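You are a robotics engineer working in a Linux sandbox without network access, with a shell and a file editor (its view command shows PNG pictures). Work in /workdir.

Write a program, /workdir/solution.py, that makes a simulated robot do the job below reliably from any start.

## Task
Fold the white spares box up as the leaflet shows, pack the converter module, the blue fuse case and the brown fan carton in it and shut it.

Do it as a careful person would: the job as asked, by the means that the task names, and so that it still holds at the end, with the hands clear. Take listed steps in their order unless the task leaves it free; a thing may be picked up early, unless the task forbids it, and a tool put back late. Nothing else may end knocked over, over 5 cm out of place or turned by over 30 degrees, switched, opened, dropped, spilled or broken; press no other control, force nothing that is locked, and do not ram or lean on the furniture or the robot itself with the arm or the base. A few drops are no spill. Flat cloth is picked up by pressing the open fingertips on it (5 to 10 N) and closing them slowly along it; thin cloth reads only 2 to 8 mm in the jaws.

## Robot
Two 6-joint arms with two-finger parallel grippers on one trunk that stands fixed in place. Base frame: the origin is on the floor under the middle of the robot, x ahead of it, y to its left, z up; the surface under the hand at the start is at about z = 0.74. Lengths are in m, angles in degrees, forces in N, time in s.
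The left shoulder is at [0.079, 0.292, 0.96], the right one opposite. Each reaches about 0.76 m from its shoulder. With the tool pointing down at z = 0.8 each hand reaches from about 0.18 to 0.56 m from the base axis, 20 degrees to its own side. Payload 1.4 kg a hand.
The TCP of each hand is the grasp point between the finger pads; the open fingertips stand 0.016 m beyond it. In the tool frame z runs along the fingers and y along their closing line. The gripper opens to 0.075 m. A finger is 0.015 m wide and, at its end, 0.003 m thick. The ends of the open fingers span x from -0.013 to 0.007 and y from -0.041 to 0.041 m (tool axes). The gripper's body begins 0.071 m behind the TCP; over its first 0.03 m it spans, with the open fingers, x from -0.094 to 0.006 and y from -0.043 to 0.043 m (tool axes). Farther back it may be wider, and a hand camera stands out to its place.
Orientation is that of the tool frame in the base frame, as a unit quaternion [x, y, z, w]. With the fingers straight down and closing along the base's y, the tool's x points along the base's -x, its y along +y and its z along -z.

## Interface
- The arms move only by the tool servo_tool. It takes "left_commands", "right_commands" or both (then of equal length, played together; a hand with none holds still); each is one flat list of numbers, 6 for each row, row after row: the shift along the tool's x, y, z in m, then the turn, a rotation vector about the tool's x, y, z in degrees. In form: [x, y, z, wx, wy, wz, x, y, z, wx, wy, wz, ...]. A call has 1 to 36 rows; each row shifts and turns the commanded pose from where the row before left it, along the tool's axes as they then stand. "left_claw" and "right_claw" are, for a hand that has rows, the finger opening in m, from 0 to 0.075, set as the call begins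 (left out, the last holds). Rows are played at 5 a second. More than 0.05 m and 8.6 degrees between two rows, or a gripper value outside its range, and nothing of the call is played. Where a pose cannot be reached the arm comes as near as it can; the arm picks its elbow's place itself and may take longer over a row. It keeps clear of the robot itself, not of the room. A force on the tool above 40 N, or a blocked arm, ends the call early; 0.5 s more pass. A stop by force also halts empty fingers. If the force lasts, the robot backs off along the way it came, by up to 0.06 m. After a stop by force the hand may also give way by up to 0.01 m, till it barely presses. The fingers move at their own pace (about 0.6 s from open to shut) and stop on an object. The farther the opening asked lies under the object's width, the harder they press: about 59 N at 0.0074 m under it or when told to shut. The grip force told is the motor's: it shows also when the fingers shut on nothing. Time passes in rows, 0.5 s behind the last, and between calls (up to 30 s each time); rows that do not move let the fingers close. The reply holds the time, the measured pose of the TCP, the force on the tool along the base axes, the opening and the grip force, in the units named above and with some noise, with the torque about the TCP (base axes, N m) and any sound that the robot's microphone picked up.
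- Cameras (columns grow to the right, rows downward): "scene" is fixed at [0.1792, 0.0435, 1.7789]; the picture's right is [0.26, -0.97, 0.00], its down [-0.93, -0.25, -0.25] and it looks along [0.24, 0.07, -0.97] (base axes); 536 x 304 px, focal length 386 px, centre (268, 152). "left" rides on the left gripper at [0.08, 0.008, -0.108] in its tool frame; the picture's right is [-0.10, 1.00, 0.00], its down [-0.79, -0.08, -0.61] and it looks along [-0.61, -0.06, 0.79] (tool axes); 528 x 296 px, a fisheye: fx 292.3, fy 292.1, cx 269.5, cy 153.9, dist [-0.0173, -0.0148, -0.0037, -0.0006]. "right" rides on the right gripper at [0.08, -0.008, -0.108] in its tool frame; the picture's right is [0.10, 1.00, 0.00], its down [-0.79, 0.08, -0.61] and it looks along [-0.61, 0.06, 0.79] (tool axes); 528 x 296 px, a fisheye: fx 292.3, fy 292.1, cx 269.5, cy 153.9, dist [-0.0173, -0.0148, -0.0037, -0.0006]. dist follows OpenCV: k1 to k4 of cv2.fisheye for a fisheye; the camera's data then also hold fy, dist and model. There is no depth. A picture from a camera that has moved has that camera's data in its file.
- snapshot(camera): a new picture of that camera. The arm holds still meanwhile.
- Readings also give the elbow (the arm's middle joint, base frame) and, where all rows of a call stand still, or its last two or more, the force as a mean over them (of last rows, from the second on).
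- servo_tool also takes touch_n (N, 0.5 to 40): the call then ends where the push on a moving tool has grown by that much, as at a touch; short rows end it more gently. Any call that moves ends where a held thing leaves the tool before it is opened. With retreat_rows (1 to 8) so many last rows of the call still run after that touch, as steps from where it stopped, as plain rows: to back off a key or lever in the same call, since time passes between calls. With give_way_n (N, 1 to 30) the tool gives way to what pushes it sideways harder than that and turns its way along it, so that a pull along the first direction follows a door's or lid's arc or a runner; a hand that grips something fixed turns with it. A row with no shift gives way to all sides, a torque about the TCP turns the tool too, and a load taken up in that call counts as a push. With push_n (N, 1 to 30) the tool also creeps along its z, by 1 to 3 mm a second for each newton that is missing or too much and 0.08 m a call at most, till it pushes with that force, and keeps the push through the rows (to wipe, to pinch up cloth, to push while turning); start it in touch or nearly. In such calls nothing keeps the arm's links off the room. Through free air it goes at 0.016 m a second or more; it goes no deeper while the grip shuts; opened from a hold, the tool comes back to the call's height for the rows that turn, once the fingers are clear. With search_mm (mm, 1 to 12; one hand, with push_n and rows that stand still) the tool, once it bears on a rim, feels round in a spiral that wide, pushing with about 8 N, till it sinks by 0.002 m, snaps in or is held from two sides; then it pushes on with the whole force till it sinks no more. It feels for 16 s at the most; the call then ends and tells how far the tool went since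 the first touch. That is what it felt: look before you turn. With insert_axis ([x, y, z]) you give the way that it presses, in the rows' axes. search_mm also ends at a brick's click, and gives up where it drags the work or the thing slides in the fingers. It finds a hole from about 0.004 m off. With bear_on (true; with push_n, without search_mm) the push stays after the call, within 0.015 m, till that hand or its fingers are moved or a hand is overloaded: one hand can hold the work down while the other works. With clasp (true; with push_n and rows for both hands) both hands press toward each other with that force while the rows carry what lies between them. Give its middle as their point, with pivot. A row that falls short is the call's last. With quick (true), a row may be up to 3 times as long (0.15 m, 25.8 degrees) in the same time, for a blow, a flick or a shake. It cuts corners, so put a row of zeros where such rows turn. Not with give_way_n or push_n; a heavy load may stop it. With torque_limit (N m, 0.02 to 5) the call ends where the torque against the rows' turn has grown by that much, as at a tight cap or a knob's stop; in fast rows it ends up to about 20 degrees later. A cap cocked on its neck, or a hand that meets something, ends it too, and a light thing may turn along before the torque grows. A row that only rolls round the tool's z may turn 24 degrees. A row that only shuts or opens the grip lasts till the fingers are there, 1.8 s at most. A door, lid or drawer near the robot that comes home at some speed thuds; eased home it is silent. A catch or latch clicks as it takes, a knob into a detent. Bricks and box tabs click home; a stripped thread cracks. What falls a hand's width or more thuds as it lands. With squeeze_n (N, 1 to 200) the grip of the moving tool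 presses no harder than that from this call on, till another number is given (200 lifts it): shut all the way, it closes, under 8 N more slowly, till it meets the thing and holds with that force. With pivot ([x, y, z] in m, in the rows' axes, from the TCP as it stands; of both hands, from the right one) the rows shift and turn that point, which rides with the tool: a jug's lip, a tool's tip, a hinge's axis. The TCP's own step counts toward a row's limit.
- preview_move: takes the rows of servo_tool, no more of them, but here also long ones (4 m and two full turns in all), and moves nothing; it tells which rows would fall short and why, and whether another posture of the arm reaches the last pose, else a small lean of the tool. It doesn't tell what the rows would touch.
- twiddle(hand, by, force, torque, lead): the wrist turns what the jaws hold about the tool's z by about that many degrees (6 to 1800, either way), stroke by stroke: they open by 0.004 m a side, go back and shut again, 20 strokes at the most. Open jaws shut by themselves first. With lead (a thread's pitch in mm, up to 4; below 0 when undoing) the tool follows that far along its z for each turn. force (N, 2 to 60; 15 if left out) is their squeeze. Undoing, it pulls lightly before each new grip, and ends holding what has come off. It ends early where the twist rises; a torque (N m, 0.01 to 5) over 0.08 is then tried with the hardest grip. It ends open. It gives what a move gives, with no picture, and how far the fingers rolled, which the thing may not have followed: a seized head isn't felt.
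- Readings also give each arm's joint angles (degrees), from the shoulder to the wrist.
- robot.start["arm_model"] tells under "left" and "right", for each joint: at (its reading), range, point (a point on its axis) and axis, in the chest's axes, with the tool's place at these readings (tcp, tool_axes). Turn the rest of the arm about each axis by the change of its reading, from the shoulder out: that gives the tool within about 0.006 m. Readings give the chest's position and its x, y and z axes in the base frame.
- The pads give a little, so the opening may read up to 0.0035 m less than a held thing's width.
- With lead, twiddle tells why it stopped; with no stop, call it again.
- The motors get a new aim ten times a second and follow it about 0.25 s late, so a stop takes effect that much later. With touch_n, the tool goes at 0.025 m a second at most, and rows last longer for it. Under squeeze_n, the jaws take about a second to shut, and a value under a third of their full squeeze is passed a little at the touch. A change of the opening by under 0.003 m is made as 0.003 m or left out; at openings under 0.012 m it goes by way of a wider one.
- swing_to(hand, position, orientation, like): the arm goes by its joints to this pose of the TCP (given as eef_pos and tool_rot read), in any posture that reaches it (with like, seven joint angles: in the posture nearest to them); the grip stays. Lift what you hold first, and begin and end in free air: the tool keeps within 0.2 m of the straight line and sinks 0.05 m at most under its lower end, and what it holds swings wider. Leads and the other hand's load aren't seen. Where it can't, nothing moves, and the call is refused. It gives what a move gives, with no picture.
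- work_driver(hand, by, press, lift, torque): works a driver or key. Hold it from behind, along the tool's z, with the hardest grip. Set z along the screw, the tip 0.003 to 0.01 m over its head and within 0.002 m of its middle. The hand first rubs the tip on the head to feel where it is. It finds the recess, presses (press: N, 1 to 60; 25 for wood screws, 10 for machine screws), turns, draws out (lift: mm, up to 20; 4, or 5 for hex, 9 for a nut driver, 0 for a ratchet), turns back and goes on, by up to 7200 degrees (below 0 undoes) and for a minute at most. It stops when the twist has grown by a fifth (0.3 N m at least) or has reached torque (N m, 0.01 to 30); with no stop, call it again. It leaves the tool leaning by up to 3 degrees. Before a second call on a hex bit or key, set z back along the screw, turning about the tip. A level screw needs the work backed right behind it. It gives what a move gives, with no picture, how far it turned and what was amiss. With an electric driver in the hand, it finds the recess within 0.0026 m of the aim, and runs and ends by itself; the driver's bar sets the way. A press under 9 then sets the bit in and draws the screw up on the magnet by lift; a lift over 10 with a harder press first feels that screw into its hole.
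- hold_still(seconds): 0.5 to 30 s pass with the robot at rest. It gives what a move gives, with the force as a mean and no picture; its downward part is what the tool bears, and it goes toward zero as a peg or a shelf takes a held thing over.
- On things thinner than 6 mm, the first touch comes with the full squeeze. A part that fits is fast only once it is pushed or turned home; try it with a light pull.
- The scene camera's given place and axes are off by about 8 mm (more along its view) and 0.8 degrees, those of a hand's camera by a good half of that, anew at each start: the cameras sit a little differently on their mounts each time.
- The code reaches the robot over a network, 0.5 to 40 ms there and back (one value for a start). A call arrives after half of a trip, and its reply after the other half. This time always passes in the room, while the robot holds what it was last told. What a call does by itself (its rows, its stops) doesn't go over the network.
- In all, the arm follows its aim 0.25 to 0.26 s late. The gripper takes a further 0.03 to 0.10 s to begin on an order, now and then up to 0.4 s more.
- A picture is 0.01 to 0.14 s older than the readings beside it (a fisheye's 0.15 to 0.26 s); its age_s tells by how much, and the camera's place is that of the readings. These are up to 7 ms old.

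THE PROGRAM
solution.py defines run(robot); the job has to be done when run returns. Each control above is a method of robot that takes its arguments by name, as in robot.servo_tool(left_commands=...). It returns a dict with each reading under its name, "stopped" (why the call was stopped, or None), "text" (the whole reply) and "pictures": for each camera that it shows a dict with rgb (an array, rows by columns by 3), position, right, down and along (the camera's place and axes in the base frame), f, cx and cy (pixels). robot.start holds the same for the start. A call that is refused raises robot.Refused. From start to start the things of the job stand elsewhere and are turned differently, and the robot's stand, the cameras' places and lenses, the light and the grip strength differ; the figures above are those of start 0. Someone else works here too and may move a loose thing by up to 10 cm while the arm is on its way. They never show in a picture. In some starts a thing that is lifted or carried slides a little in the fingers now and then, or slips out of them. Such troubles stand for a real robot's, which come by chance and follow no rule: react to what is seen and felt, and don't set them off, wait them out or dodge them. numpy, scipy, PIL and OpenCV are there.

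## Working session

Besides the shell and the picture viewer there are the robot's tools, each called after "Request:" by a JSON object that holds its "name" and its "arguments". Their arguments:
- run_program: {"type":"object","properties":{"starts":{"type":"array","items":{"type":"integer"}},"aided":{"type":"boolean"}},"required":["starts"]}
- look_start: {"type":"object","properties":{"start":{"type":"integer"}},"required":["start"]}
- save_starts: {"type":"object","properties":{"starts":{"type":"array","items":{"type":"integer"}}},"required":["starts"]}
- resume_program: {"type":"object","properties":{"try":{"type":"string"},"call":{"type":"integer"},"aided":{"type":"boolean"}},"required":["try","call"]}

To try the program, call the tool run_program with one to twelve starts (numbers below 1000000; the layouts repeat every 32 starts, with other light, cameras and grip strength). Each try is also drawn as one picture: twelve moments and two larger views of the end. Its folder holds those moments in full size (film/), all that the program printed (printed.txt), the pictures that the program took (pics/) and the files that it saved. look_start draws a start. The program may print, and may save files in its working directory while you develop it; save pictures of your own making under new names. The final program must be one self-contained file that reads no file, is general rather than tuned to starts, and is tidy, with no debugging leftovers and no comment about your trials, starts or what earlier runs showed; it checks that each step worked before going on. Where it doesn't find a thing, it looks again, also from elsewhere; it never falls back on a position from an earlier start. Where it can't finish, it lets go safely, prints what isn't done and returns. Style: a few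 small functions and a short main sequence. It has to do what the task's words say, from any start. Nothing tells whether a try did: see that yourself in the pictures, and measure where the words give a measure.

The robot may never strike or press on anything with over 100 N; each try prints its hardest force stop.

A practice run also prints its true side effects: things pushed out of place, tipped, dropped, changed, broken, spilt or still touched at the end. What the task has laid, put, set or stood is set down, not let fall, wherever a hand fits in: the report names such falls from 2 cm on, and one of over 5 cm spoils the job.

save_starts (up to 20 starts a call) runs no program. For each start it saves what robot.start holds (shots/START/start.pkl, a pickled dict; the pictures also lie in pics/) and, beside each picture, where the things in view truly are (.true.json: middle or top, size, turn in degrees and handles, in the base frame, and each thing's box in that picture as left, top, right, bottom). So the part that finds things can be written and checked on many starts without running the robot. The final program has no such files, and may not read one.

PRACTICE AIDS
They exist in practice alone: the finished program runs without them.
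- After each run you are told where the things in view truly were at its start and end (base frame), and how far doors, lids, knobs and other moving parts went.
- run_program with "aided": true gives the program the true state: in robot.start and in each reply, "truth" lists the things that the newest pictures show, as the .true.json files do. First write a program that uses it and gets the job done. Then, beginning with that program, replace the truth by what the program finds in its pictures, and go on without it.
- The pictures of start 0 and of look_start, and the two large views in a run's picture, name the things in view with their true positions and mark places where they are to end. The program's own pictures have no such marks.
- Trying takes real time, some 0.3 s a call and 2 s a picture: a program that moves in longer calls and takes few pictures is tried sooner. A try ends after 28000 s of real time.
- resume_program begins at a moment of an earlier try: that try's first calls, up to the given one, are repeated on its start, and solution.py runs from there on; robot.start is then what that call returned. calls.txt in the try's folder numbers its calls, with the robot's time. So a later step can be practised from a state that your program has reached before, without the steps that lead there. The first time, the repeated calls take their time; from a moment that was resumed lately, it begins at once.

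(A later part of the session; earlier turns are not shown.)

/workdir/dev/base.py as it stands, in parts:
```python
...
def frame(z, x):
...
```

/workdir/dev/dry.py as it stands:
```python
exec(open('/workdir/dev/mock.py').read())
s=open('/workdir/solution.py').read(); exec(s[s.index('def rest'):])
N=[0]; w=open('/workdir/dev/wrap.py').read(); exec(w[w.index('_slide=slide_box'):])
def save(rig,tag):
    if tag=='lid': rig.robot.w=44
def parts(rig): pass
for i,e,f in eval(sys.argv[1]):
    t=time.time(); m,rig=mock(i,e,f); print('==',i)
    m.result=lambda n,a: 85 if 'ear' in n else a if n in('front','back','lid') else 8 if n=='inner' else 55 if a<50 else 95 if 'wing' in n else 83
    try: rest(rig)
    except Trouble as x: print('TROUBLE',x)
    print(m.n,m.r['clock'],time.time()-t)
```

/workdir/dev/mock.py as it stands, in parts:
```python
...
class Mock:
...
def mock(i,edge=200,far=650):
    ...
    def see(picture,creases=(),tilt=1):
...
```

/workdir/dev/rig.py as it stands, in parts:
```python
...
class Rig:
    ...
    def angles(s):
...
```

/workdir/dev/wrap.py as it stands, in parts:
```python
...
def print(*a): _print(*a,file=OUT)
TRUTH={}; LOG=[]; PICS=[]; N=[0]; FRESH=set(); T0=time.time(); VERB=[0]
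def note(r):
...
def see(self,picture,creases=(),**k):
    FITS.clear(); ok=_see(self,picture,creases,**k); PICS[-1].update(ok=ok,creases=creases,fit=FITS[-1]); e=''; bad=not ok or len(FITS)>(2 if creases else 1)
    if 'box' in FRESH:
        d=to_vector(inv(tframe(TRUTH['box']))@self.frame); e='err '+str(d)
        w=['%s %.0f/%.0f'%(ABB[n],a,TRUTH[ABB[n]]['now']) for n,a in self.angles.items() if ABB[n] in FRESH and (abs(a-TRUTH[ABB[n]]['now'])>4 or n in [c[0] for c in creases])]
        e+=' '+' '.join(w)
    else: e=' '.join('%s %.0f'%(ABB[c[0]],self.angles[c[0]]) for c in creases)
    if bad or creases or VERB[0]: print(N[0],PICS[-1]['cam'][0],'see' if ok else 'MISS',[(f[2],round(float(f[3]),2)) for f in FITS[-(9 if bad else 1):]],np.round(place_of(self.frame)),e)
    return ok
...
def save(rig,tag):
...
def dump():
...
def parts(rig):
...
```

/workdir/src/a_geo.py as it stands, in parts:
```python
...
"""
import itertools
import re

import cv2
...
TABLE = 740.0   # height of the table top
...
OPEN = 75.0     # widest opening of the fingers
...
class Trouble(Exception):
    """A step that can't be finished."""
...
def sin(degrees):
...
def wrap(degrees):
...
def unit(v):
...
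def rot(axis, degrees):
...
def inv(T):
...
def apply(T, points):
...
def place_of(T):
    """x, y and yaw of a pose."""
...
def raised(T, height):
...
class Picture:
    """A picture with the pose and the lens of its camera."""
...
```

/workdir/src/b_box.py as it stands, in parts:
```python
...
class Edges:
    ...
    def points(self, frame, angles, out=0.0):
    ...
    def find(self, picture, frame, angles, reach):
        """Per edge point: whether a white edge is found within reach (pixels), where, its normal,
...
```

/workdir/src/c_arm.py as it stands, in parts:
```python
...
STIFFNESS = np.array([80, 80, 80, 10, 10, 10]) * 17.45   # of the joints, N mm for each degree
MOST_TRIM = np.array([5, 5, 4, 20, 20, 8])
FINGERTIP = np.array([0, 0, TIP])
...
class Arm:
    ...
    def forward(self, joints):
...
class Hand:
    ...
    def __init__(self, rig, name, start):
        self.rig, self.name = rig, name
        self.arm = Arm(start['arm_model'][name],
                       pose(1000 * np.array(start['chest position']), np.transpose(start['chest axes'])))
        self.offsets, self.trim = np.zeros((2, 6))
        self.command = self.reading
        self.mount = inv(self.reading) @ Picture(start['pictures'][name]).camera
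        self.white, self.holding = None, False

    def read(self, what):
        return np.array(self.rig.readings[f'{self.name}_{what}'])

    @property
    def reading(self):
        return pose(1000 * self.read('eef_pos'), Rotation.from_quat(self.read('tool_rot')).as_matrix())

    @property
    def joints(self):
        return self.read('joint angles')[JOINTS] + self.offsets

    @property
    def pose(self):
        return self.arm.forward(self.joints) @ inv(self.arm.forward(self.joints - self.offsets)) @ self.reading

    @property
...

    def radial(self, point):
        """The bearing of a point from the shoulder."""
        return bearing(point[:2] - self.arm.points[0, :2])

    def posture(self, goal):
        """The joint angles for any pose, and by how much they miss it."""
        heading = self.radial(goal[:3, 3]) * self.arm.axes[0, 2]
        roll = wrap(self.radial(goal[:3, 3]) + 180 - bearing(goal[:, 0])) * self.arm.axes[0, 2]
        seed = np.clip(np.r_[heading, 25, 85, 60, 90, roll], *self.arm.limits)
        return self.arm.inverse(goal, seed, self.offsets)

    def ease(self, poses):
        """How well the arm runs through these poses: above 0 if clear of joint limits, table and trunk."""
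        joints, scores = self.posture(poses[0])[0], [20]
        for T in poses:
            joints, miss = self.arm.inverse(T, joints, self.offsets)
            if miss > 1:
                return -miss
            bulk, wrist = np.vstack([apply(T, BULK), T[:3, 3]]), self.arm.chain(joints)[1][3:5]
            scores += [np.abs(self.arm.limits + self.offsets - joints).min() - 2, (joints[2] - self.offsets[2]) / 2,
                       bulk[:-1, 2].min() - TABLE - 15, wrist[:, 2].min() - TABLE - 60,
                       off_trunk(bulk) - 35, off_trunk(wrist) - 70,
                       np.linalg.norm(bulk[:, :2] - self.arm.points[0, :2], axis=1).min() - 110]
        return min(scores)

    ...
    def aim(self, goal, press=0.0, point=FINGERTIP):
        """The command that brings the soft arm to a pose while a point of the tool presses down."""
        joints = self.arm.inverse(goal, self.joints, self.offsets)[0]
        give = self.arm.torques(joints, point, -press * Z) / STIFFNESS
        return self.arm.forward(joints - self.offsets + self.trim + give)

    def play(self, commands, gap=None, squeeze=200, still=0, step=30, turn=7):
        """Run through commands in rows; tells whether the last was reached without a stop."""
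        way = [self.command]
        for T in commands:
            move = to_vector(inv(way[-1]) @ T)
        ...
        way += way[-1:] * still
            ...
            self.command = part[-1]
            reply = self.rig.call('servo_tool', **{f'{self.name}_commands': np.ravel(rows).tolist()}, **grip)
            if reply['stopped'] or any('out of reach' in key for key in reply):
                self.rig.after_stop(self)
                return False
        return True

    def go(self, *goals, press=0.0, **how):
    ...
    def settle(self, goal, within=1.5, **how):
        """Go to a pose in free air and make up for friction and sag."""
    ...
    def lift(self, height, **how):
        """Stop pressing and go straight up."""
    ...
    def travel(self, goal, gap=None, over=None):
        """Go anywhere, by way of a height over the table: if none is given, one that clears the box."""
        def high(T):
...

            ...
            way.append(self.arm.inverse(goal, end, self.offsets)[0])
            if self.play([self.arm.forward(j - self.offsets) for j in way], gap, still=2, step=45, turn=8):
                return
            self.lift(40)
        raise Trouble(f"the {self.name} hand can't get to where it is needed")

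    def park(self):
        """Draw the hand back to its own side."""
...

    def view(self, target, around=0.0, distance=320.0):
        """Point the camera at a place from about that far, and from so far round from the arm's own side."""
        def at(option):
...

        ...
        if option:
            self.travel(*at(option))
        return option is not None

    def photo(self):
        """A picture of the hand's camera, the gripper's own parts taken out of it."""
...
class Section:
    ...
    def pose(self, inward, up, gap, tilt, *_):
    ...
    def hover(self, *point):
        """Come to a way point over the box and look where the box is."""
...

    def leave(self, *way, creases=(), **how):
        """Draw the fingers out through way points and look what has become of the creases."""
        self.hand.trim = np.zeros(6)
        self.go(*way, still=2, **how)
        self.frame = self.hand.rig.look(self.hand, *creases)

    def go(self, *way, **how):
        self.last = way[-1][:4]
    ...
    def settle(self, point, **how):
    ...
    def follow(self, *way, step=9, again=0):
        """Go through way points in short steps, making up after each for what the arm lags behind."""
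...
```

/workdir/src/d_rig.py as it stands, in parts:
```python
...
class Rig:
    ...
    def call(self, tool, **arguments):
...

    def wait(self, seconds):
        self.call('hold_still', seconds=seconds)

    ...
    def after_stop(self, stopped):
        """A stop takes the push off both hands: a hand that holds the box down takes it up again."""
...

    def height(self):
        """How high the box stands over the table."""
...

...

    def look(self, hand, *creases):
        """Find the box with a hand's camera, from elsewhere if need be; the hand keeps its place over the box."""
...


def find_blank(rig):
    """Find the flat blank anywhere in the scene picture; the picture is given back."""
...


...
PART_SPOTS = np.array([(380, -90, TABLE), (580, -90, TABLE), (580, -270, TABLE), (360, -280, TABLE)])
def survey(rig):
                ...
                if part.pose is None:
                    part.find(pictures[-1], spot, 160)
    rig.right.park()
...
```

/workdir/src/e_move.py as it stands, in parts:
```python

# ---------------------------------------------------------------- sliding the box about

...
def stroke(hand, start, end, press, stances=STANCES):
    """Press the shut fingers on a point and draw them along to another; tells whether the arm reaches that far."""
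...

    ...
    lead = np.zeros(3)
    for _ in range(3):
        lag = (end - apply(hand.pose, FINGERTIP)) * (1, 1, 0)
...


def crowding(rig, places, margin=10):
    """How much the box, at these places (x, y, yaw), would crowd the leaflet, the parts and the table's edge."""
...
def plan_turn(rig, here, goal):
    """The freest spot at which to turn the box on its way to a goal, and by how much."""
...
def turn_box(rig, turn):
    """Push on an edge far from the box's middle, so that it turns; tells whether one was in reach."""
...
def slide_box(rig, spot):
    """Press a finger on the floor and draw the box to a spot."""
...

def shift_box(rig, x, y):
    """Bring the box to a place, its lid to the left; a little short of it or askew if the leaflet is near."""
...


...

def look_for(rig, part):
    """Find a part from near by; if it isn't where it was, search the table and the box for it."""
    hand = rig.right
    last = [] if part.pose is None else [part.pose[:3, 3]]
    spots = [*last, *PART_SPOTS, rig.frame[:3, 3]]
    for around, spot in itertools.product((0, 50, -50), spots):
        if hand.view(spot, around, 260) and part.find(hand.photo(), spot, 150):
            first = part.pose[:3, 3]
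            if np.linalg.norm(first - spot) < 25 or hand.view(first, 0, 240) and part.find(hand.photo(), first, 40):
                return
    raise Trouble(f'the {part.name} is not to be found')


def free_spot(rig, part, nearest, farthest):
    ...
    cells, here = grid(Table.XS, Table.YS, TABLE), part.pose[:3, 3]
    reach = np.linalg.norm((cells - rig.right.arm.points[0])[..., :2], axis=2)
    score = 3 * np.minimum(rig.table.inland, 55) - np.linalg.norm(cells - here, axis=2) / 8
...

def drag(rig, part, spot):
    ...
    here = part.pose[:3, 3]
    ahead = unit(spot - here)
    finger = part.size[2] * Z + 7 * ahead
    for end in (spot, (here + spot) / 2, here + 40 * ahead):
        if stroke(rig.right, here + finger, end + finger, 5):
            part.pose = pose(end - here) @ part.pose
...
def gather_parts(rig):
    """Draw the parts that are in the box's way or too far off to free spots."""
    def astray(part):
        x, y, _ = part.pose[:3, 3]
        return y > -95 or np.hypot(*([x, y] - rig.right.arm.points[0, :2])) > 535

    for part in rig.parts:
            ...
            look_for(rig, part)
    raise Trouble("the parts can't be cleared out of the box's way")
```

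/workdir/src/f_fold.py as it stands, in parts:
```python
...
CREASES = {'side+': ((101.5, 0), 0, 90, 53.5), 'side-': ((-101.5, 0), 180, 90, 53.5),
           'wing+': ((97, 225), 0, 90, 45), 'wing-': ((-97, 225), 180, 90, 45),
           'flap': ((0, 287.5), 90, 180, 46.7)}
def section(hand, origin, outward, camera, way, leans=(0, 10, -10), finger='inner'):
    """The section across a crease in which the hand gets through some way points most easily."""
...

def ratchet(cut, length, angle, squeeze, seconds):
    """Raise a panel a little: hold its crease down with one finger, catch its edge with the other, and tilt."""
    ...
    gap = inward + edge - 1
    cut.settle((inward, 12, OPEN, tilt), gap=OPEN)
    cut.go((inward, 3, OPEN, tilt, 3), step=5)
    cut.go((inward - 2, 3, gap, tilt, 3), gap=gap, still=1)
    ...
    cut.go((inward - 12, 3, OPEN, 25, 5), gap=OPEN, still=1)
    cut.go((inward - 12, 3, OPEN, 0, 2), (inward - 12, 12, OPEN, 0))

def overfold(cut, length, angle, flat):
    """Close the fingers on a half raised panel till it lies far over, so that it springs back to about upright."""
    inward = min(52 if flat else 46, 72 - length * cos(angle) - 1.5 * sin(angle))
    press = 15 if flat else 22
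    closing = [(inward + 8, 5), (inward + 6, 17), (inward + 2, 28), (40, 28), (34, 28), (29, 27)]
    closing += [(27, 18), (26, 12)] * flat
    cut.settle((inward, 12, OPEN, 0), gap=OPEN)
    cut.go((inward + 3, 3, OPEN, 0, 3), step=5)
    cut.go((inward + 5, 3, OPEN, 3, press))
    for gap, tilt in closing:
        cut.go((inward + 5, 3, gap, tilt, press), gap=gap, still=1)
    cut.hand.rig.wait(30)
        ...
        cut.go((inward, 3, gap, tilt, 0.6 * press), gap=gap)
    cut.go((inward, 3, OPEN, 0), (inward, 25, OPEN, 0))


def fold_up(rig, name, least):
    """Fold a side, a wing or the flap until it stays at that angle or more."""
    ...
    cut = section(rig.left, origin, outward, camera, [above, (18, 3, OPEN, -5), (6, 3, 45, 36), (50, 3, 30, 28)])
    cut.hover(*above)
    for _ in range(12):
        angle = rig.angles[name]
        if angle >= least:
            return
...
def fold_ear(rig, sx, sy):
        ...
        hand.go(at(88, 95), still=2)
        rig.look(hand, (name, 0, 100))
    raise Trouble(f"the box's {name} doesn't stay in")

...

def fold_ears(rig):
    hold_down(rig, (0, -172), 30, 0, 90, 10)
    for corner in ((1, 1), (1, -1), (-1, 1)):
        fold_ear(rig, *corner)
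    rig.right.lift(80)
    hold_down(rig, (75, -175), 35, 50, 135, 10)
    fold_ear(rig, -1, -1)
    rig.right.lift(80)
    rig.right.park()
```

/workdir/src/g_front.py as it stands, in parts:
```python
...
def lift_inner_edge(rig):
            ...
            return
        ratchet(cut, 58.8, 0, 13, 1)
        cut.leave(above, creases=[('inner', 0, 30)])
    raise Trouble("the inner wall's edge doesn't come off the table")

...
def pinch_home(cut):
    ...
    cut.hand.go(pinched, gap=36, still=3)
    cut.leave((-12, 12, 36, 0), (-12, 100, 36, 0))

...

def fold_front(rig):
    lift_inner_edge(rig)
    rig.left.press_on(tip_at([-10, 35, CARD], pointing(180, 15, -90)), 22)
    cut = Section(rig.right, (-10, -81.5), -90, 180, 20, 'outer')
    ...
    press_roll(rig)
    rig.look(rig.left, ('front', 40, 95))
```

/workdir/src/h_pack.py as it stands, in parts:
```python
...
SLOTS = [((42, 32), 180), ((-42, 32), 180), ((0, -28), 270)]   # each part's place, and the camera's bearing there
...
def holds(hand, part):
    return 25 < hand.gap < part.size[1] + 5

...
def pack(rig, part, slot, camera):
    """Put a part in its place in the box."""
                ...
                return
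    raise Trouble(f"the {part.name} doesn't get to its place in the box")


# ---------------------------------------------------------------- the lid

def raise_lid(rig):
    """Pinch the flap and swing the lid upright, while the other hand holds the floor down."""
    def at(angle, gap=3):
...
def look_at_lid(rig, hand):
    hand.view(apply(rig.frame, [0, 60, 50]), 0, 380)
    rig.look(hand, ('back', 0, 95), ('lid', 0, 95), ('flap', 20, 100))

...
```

View /workdir/v/m.png

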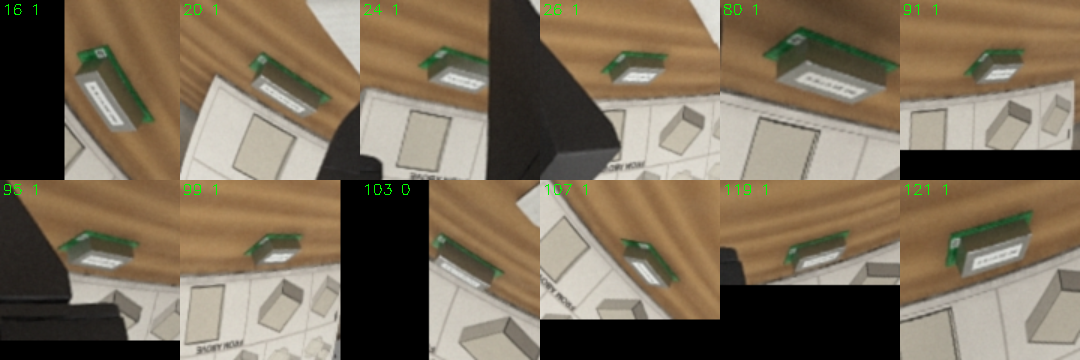

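```bash
cd /workdir; python3 - <<'E'
def sub(f,*pairs):
    s=open(f).read()
    for a,b in pairs:
        assert s.count(a)==1,(f,a,s.count(a)); s=s.replace(a,b)
    open(f,'w').write(s)
open('dev/ed.py','w').write('''def sub(f,*pairs):
    f='/workdir/'+f; s=open(f).read()
    for a,b in pairs:
        assert s.count(a)==1,(f,a,s.count(a)); s=s.replace(a,b)
    open(f,'w').write(s)
def cut(f,a,b,new):
    f='/workdir/'+f; s=open(f).read(); assert s.count(a)==1,(a,s.count(a)); i=s.index(a); j=s.index(b,i+1) if b else len(s); open(f,'w').write(s[:i]+new+s[j:])
''')
exec(open('dev/ed.py').read())
sub('src/c_arm.py',
("MOST_TRIM =","MOST_GIVE = 115                                        # of the tool under a push, mm\nMOST_TRIM ="),
("self.white, self.holding = None, False","self.white, self.holding, self.adrift = None, False, False"),
('''    def posture(self''','''    def distance(self, points):
        """How far points lie from the shoulder, seen from above."""
        return np.linalg.norm((points - self.arm.points[0])[..., :2], axis=-1)

    def posture(self'''),
("np.linalg.norm(bulk[:, :2] - self.arm.points[0, :2], axis=1).min() - 110]","self.distance(bulk).min() - 110]"),
('''        return self.arm.forward(joints - self.offsets + self.trim + give)
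''','''        give /= max(1, np.linalg.norm((self.arm.forward(joints + give) - goal)[:3, 3]) / MOST_GIVE)
        return self.arm.forward(joints - self.offsets + self.trim + give)
'''),
('''            reply = self.rig.call('servo_tool', **{f'{self.name}_commands': np.ravel(rows).tolist()}, **grip)
            if reply['stopped'] or any('out of reach' in key for key in reply):
                self.rig.after_stop(self)
                return False
''','''            if not self.rig.act('servo_tool', **{f'{self.name}_commands': np.ravel(rows).tolist()}, **grip):
                return False
'''),
('''still=2, step=45, turn=8):
                return
''','''still=2, step=45, turn=8):
                return self.realign()
'''),
('''    def park(self):''','''    def realign(self):
        """A stop leaves the robot's own aim only roughly known; a move to an absolute pose sets it anew."""
        if self.adrift:
            with contextlib.suppress(self.rig.robot.Refused):
                self.adrift = not self.rig.act(
                    'swing_to', hand=self.name, position=(self.command[:3, 3] / 1000).tolist(),
                    orientation=Rotation.from_matrix(self.command[:3, :3]).as_quat().tolist(),
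                    like=self.read('joint angles').tolist())
                self.rig.wait(0.5)

    def park(self):'''),
("            self.travel(*at(option))\n","            self.travel(*at(option), OPEN if self.gap < 33 else None)\n"),
('''    def leave(self, *way, creases=(), **how):
        """Draw the fingers out through way points and look what has become of the creases."""
        self.hand.trim = np.zeros(6)
        self.go(*way, still=2, **how)
        self.frame = self.hand.rig.look(self.hand, *creases)

''',''),
)
sub('src/a_geo.py',("import itertools\nimport re\n","import contextlib\nimport itertools\n"))
cut('src/d_rig.py','    def wait(self','    def height','''    def act(self, tool, **arguments):
        """Move or wait; tells whether that ran to its end.

        A stop takes the push off both hands: a hand that holds the box down takes it up again.
        """
        reply = self.call(tool, **arguments)
        if not reply['stopped'] and not any('out of reach' in key for key in reply):
            return True
        held = [(hand, hand.command) for hand in self.hands if hand.holding]
        for hand in self.hands:
            hand.command, hand.holding, hand.adrift = hand.reading, False, True
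        for hand, command in held:
            hand.holding = hand.play([command])
        return False

    def wait(self, seconds):
        return self.act('hold_still', seconds=seconds)

    def scene(self):
        return Picture(self.call('snapshot', camera='scene')['pictures']['scene'])

    def hand_for(self, point):
        """The hand that reaches a point better, the right one if in doubt; the other makes room."""
        hand, other = sorted(self.hands, key=lambda h: h.distance(point) + 90 * (h is self.left))
        other.park()
        return hand

''')
cut('src/d_rig.py','    def look(self','def find_blank','''    def inspect(self, hand, *creases, at=(0, 20, 0)):
        """Find the box and the angles of creases from a place that shows it whole; from others if need be."""
        for around, distance in ((0, 310), (50, 340), (-50, 340), (0, 420)):
            if hand.view(apply(self.frame, at), around, distance) and self.see(hand.photo(), creases):
                return self.frame
        raise Trouble('the box is not to be seen')

    def look(self, hand):
        """Find the box from where a hand is, or else from farther off; the hand keeps its place over the box."""
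        stance, inspected = inv(self.frame) @ hand.pose, False
        for _ in range(3):
            if not self.see(hand.photo()) and not inspected:
                inspected = self.inspect(hand) is not None
            elif np.linalg.norm(self.frame[:3] @ stance[:, 3] - hand.pose[:3, 3]) < 30:
                break
            hand.travel(self.frame @ stance)
        return self.frame


''')
sub('src/d_rig.py',("part.find(pictures[-1], spot, 160)","part.find(pictures[-1], spot, 260)"))
cut('src/e_move.py','def shift_box','# ------','''def shift_box(rig, x, y, slack=1.0):
    """Bring the box to a place, its lid to the left; a little short of it or askew if the leaflet is near."""
    places = [np.array([x - back, y, yaw]) for back in (0, 8, 16, 30, 50) for yaw in (0, 5, 9)]
    goal = min(places, key=lambda place: crowding(rig, [place]) + x - place[0] + place[2] / 2)
    for _ in range(24):
        here = place_of(rig.frame)
        if abs(wrap(goal[2] - here[2])) > 4 * slack:
            spot, turn = plan_turn(rig, here, goal)
            if np.hypot(*(here[:2] - spot)) > 25 or not turn_box(rig, turn):
                slide_box(rig, np.array(spot))
        elif abs(goal[0] - here[0]) > 10 * slack or abs(goal[1] - here[1]) > 15 * slack:
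            slide_box(rig, goal[:2])
        else:
            return
        rig.inspect(rig.left)
    raise Trouble("the box doesn't slide to where it can be worked")


''')
sub('src/e_move.py',
('''    hand = rig.right
    last = [] if part.pose is None else [part.pose[:3, 3]]
    spots = [*last, *PART_SPOTS, rig.frame[:3, 3]]
    for around, spot in itertools.product((0, 50, -50), spots):
        if hand.view(spot, around, 260) and part.find(hand.photo(), spot, 150):
            first = part.pose[:3, 3]
            if np.linalg.norm(first - spot) < 25 or hand.view(first, 0, 240) and part.find(hand.photo(), first, 40):
                return
''','''    def found(spot, around, distance, reach):
        hand = rig.hand_for(spot)
        beyond = spot + rot(Z, hand.radial(spot) + around) @ X * 40
        return hand.view(beyond, around, distance) and part.find(hand.photo(), spot, reach)

    last = [] if part.pose is None else [part.pose[:3, 3]]
    for around, spot in itertools.product((0, 50, -50), [*last, *PART_SPOTS, rig.frame[:3, 3], FAR_SPOT]):
        if found(spot, around, 290, 260):
            if np.linalg.norm(part.pose[:3, 3] - spot) < 25 or found(part.pose[:3, 3], around, 270, 50):
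                return
'''),
("def look_for","FAR_SPOT = np.array([640, 130, TABLE])\n\n\ndef look_for"),
("reach = np.linalg.norm((cells - rig.right.arm.points[0])[..., :2], axis=2)","reach = rig.right.distance(cells)"),
('''    ahead = unit(spot - here)
    finger = part.size[2] * Z + 7 * ahead
''','''    hand, ahead = rig.hand_for(here), unit(spot - here)
    finger = part.size[2] * Z + ahead * (7 if hand.distance(here) < 600 else -3)
'''),
("if stroke(rig.right, here + finger","if stroke(hand, here + finger"),
('''        x, y, _ = part.pose[:3, 3]
        return y > -95 or np.hypot(*([x, y] - rig.right.arm.points[0, :2])) > 535
''','''        return part.pose[1, 3] > -95 or rig.right.distance(part.pose[:3, 3]) > 535
'''))
sub('src/f_fold.py',
("    cut.settle((inward, 12, OPEN, tilt), gap=OPEN)\n","    straddle(cut, inward, length * sin(angle), tilt)\n"),
("def ratchet(",'''def straddle(cut, inward, height, tilt=0):
    """Bring the open fingers down on both sides of a panel whose edge stands that high."""
    cut.settle((inward, height + 13, OPEN, tilt), gap=OPEN)
    if height > 8:
        cut.follow((inward, 10, OPEN, tilt), step=16)


def ratchet('''),
("inward = min(52 if flat else 46, 72 - length","inward = min(52 if flat else 46, 70 - length"),
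("closing += [(27, 18), (26, 12)] * flat\n    cut.settle((inward, 12, OPEN, 0), gap=OPEN)\n","closing += [(27, 18), (26, 12)] if flat else [(25.5, 26)]\n    straddle(cut, inward, length * sin(angle))\n"),
("cut.go((inward + 5, 3, gap, tilt, press), gap=gap, still=1)","cut.go((inward + 5, 3, gap, tilt, press), gap=gap, squeeze=200 if gap > 28 else 12, still=1)"),
("(inward, 25, OPEN, 0))","(inward, 70, OPEN, 0))"),
("(inward - 12, 12, OPEN, 0))","(inward - 10, 60, OPEN, 0))"),
("        rig.look(hand, (name, 0, 100))\n","        if not rig.see(hand.photo(), [(name, 0, 100)]):\n            rig.inspect(hand, (name, 0, 100))\n"))
cut('src/f_fold.py','def fold_up','# ------','''def fold_up(rig, name, least, x, y):
    """With the box at a place, fold a side, a wing or the flap until it stays at that angle or more."""
    origin, outward, camera, length = CREASES[name]
    above, slack = (25, 85, OPEN, 0), 1.0
    for _ in range(14):
        angle = rig.angles[name]
        if angle >= least:
            return
        shift_box(rig, x, y, slack)
        cut = section(rig.left, origin, outward, camera, [above, (18, 3, OPEN, -5), (6, 3, 45, 36), (50, 3, 30, 28)])
        cut.hover(*above)
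        if angle < 50:
            ratchet(cut, length, angle, 10 if 6 <= angle <= 30 else 15, 20)
        else:
            overfold(cut, length, angle, least > 85)
        rig.inspect(rig.left, (name, max(0, angle - 20), min(angle + 50, 110)), at=(0, origin[1] / 2 + 20, 0))
        slack = 1.8
    raise Trouble(f"the box's {name} doesn't stay up")


''')
sub('src/g_front.py',
('''    cut.hover(*above)
    for _ in range(3):''','''    for _ in range(3):'''),
('''        ratchet(cut, 58.8, 0, 13, 1)
        cut.leave(above, creases=[('inner', 0, 30)])
''','''        cut.hover(*above)
        ratchet(cut, 58.8, 0, 13, 1)
        rig.inspect(rig.left, ('inner', 0, 30), at=(0, -60, 0))
'''),
("    cut.leave((-12, 12, 36, 0), (-12, 100, 36, 0))","    cut.go((-12, 12, 36, 0), (-12, 100, 36, 0))"),
("rig.look(rig.left, ('front', 40, 95))","rig.inspect(rig.left, ('front', 40, 95))"))
sub('src/h_pack.py',('''    hand.view(apply(rig.frame, [0, 60, 50]), 0, 380)
    rig.look(hand, ('back', 0, 95), ('lid', 0, 95), ('flap', 20, 100))''',"    rig.inspect(hand, ('back', 0, 95), ('lid', 0, 95), ('flap', 20, 100), at=(0, 60, 50))"))
E
cat dev/mock.py
```

```text
"""kinematic stand-in for the robot: catches errors and reach problems before a real try"""
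exec(open('/workdir/dev/lib.py').read())
class Mock:
    def __init__(s,i=0):
        s.start=pickle.load(open('/workdir/shots/%d/start.pkl'%i,'rb')); s.r={k:v for k,v in s.start.items() if k!='pictures'}; s.rig=None; s.n=0; s.w=None
    def servo_tool(s,**k):
        s.n+=1; r=dict(s.r); r['stopped']=None
        for h in s.rig.hands:
            rows=k.get(h.name+'_commands')
            if rows is None: continue
            T=h.reading; q=h.joints-h.offsets; r['clock']+=len(rows)/30+.7
            for w in np.reshape(rows,(-1,6)):
                assert np.linalg.norm(w[:3])<.0501 and np.linalg.norm(w[3:])<8.6
                T=T@from_vector(w*[1e3,1e3,1e3,1,1,1]); q,miss=h.arm.inverse(T,q,np.zeros(6))
                if miss>4: print('  mock: out of reach',h.name,np.round(T[:3,3]),np.round(q),round(miss),[f.name for f in __import__('traceback').extract_stack()[-7:-3]]); break
            a=np.array(r[h.name+'_joint angles'],float); a[JOINTS]=q; r[h.name+'_joint angles']=a
            r[h.name+'_eef_pos']=T[:3,3]/1000; r[h.name+'_tool_rot']=Rotation.from_matrix(T[:3,:3]).as_quat()
            if h.name+'_claw' in k: r[h.name+'_finger_gap']=k[h.name+'_claw'] or (s.w or 0)/1000
        s.r=r; return r
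    def hold_still(s,seconds): s.r['clock']+=seconds; return s.r
    def snapshot(s,camera): return dict(pictures=s.start['pictures'])
def mock(i,edge=200,far=650):
    m=Mock(i); rig=m.rig=Rig(m); T=shot_truth(i); rig.frame=tframe(T['box'])
    for p in rig.parts: p.pose=tframe(T[p.name])
    rig.table=Table.__new__(Table); c=grid(Table.XS,Table.YS,0); rig.table.__dict__.update(edge=edge,far=far,inland=np.minimum(c[...,0]-edge,c[...,1]+270))
    def see(picture,creases=(),tilt=1):
        for n,a,b in creases: rig.angles[n]=m.result(n,rig.angles[n])
        return True
    m.result=lambda n,a: 85 if 'ear' in n else 55 if a<50 else 95 if 'wing' in n else 83
    rig.see=see; Part.find=lambda s,*a: True
    for h in rig.hands: h.park()
    return m,rig
```

```bash
cd /workdir; cat > src/z_main.py <<'E'


# ---------------------------------------------------------------- the job

def let_go(rig):
    """Set down what a hand carries, open the fingers and draw both hands back."""
    for hand in rig.hands:
        with contextlib.suppress(Trouble, rig.robot.Refused):
            if hand.laden and hand is rig.right:
                lower = apply(hand.pose, FINGERTIP)[2] - TABLE - 6
                hand.go(raised(hand.pose, -lower), press=2, step=8)
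            hand.go(hand.pose, gap=min(hand.gap + 15, OPEN), still=3)
            hand.lift(60)
            hand.park()


STEPS = [('finding the box and the parts', survey),
         ('making room', make_room),
         ('raising the sides', fold_sides),
         ('folding the ears in', fold_ears),
         ('rolling the front wall over', fold_front),
         ("creasing the lid's wings and flap", crease_lid),
         ('raising the lid', raise_lid),
         ('packing the parts', pack_parts),
         ('shutting the lid', shut_lid)]


def run(robot):
    rig = Rig(robot)
    for done, (_, step) in enumerate(STEPS):
        try:
            step(rig)
        except (Trouble, robot.Refused) as trouble:
            let_go(rig)
            print(f"Stopped: {trouble}. Not done: {', '.join(what for what, _ in STEPS[done:])}.")
            return
    for hand in rig.hands:
        hand.park()
    print('The box is folded, packed and shut.')
E
python3 - <<'E'
exec(open('/workdir/dev/ed.py').read())
sub('src/c_arm.py',("OPEN if self.gap < 33 else None","None if self.laden else OPEN"),
('''    def radial(self''','''    @property
    def laden(self):
        return self.gap > 20 and self.read('grasp_force') > 8

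    def radial(self'''))
sub('src/e_move.py',('''    raise Trouble("the parts can't be cleared out of the box's way")
''','''    raise Trouble("the parts can't be cleared out of the box's way")


def make_room(rig):
    rig.inspect(rig.left)
    shift_box(rig, max(380, rig.table.edge + 45), 250)
    gather_parts(rig)
    rig.inspect(rig.left)
'''))
sub('src/f_fold.py',('''stay up")
''','''stay up")


def fold_sides(rig):
    fold_up(rig, 'side+', 80, max(380, rig.table.edge + 45), 250)
    fold_up(rig, 'side-', 80, max(420, rig.table.edge + 115), 250)


def crease_lid(rig):
    fold_up(rig, 'wing+', 90, max(385, rig.table.edge + 45), 50)
    fold_up(rig, 'wing-', 90, max(415, rig.table.edge + 90), 50)
    fold_up(rig, 'flap', 78, max(415, rig.table.edge + 90), 50)
'''),
("def fold_ears(rig):\n","def fold_ears(rig):\n    shift_box(rig, max(400, rig.table.edge + 80), 270)\n    rig.left.park()\n"),
("    rig.right.lift(80)\n    rig.right.park()\n","    rig.right.lift(80)\n    rig.right.park()\n    rig.inspect(rig.left)\n"))
sub('src/g_front.py',("def fold_front(rig):\n","def fold_front(rig):\n    shift_box(rig, max(400, rig.table.edge + 80), 176)\n"))
sub('src/h_pack.py',('''its place in the box")
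''','''its place in the box")


def pack_parts(rig):
    for part, (slot, camera) in zip(rig.parts, SLOTS):
        pack(rig, part, slot, camera)
'''),("return 25 < hand.gap < part.size[1] + 5","return hand.laden and hand.gap < part.size[1] + 5"))
sub('dev/mock.py',("r[h.name+'_finger_gap']=k[h.name+'_claw'] or (s.w or 0)/1000","r[h.name+'_finger_gap']=k[h.name+'_claw'] or (s.w or 0)/1000; r[h.name+'_grasp_force']=0 if k[h.name+'_claw'] else 20"),("class Mock:\n","class Mock:\n    class Refused(Exception): pass\n"),("s.r['clock']+=seconds; return s.r","s.r['clock']+=seconds; s.r['stopped']=None; return s.r"))
sub('dev/wrap.py',("    if bad or creases or VERB[0]","""    if CHEAT[0] and ok:
        for n,a in list(self.angles.items()):
            if ABB[n] in FRESH and a!=0 and abs(a-TRUTH[ABB[n]]['now'])>7: self.angles[n]=TRUTH[ABB[n]]['now']; e+=' CHEAT '+ABB[n]; bad=True
    if bad or creases or VERB[0]"""),("VERB=[0]","VERB=[0]; CHEAT=[0]"),
("np.round(place_of(self.frame)),e)","np.round(place_of(self.frame)).astype(int),e)"),
("e='err '+str(d)","e='e'+str(np.round(d[[0,1,2,5]]).astype(int))"))
open('/workdir/dev/wrap.py','a').write('''
def steps(rig,first=0,last=99):
    for what,step in STEPS[first:last]:
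        step(rig); save(rig,step.__name__)
        if step.__name__ in('survey','make_room','pack_parts'): parts(rig)
        if step.__name__=='survey': print('table',rig.table.edge,rig.table.far)
def run(robot):
    try: main(robot)
    except Trouble as t: print('TROUBLE',t)
    except Exception: print(traceback.format_exc())
    finally: dump()
''')
open('/workdir/dev/dry.py','w').write('''exec(open('/workdir/dev/mock.py').read())
N=[0]; w=open('/workdir/dev/wrap.py').read(); exec(w[w.index('_slide=slide_box'):w.index('def steps')])
for i,e,f in eval(sys.argv[1]):
    t=time.time(); m,rig=mock(i,e,f); print('==',i)
    m.result=lambda n,a: 85 if 'ear' in n else a if n in('front','back','lid') else 8 if n=='inner' else 55 if a<50 else 95 if 'wing' in n else 83
    try:
        for what,step in STEPS[1:]:
            step(rig); m.w=44 if step is raise_lid else None
    except Trouble as x: print('TROUBLE',x)
    print(m.n,m.r['clock'],time.time()-t)
''')
E
cat > solution.py <<'E'
exec(open('/workdir/dev/wrap.py').read())
def main(robot):
    CHEAT[0]=1; rig=Rig(robot); steps(rig)
E
python3 dev/dry.py '(18,265,750),(6,165,550)' 2>&1 | cut -c1-200 | tail -40
```

```text
== 18
0 slide [455. 140. -30.] [395 190]
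0 turn [395. 190. -30.] 30 True [384. 193.  -5.]
0 turn [384. 193.  -5.] 5 True [382. 194.   0.]
0 slide [382. 194.   0.] [380 250]
0 slide [380. 250.   0.] [420 250]
0 slide [420. 250.   0.] [400 270]
0 slide [400. 270.   0.] [400 176]
0 slide [400. 176.   0.] [385  50]
0 slide [385.  50.   0.] [415  50]
499 1285.1000000000017 4.523653745651245
== 6
0 slide [381. 340. -29.] [310 290]
0 turn [310. 290. -29.] 29 True [350. 349.  -4.]
0 slide [350. 349.  -4.] [380 250]
0 slide [380. 250.  -4.] [340 240]
0 turn [340. 240.  -4.] 9 True [336. 240.   5.]
0 slide [336. 240.   5.] [412 250]
0 slide [412. 250.   5.] [400 270]
0 slide [400. 270.   5.] [400 176]
0 slide [400. 176.   5.] [370 190]
0 turn [370. 190.   5.] -5 True [372. 190.  -0.]
0 slide [372. 190.  -0.] [385  50]
0 slide [385.  50.  -0.] [415  50]
527 1330.7000000000016 4.7753307819366455
```

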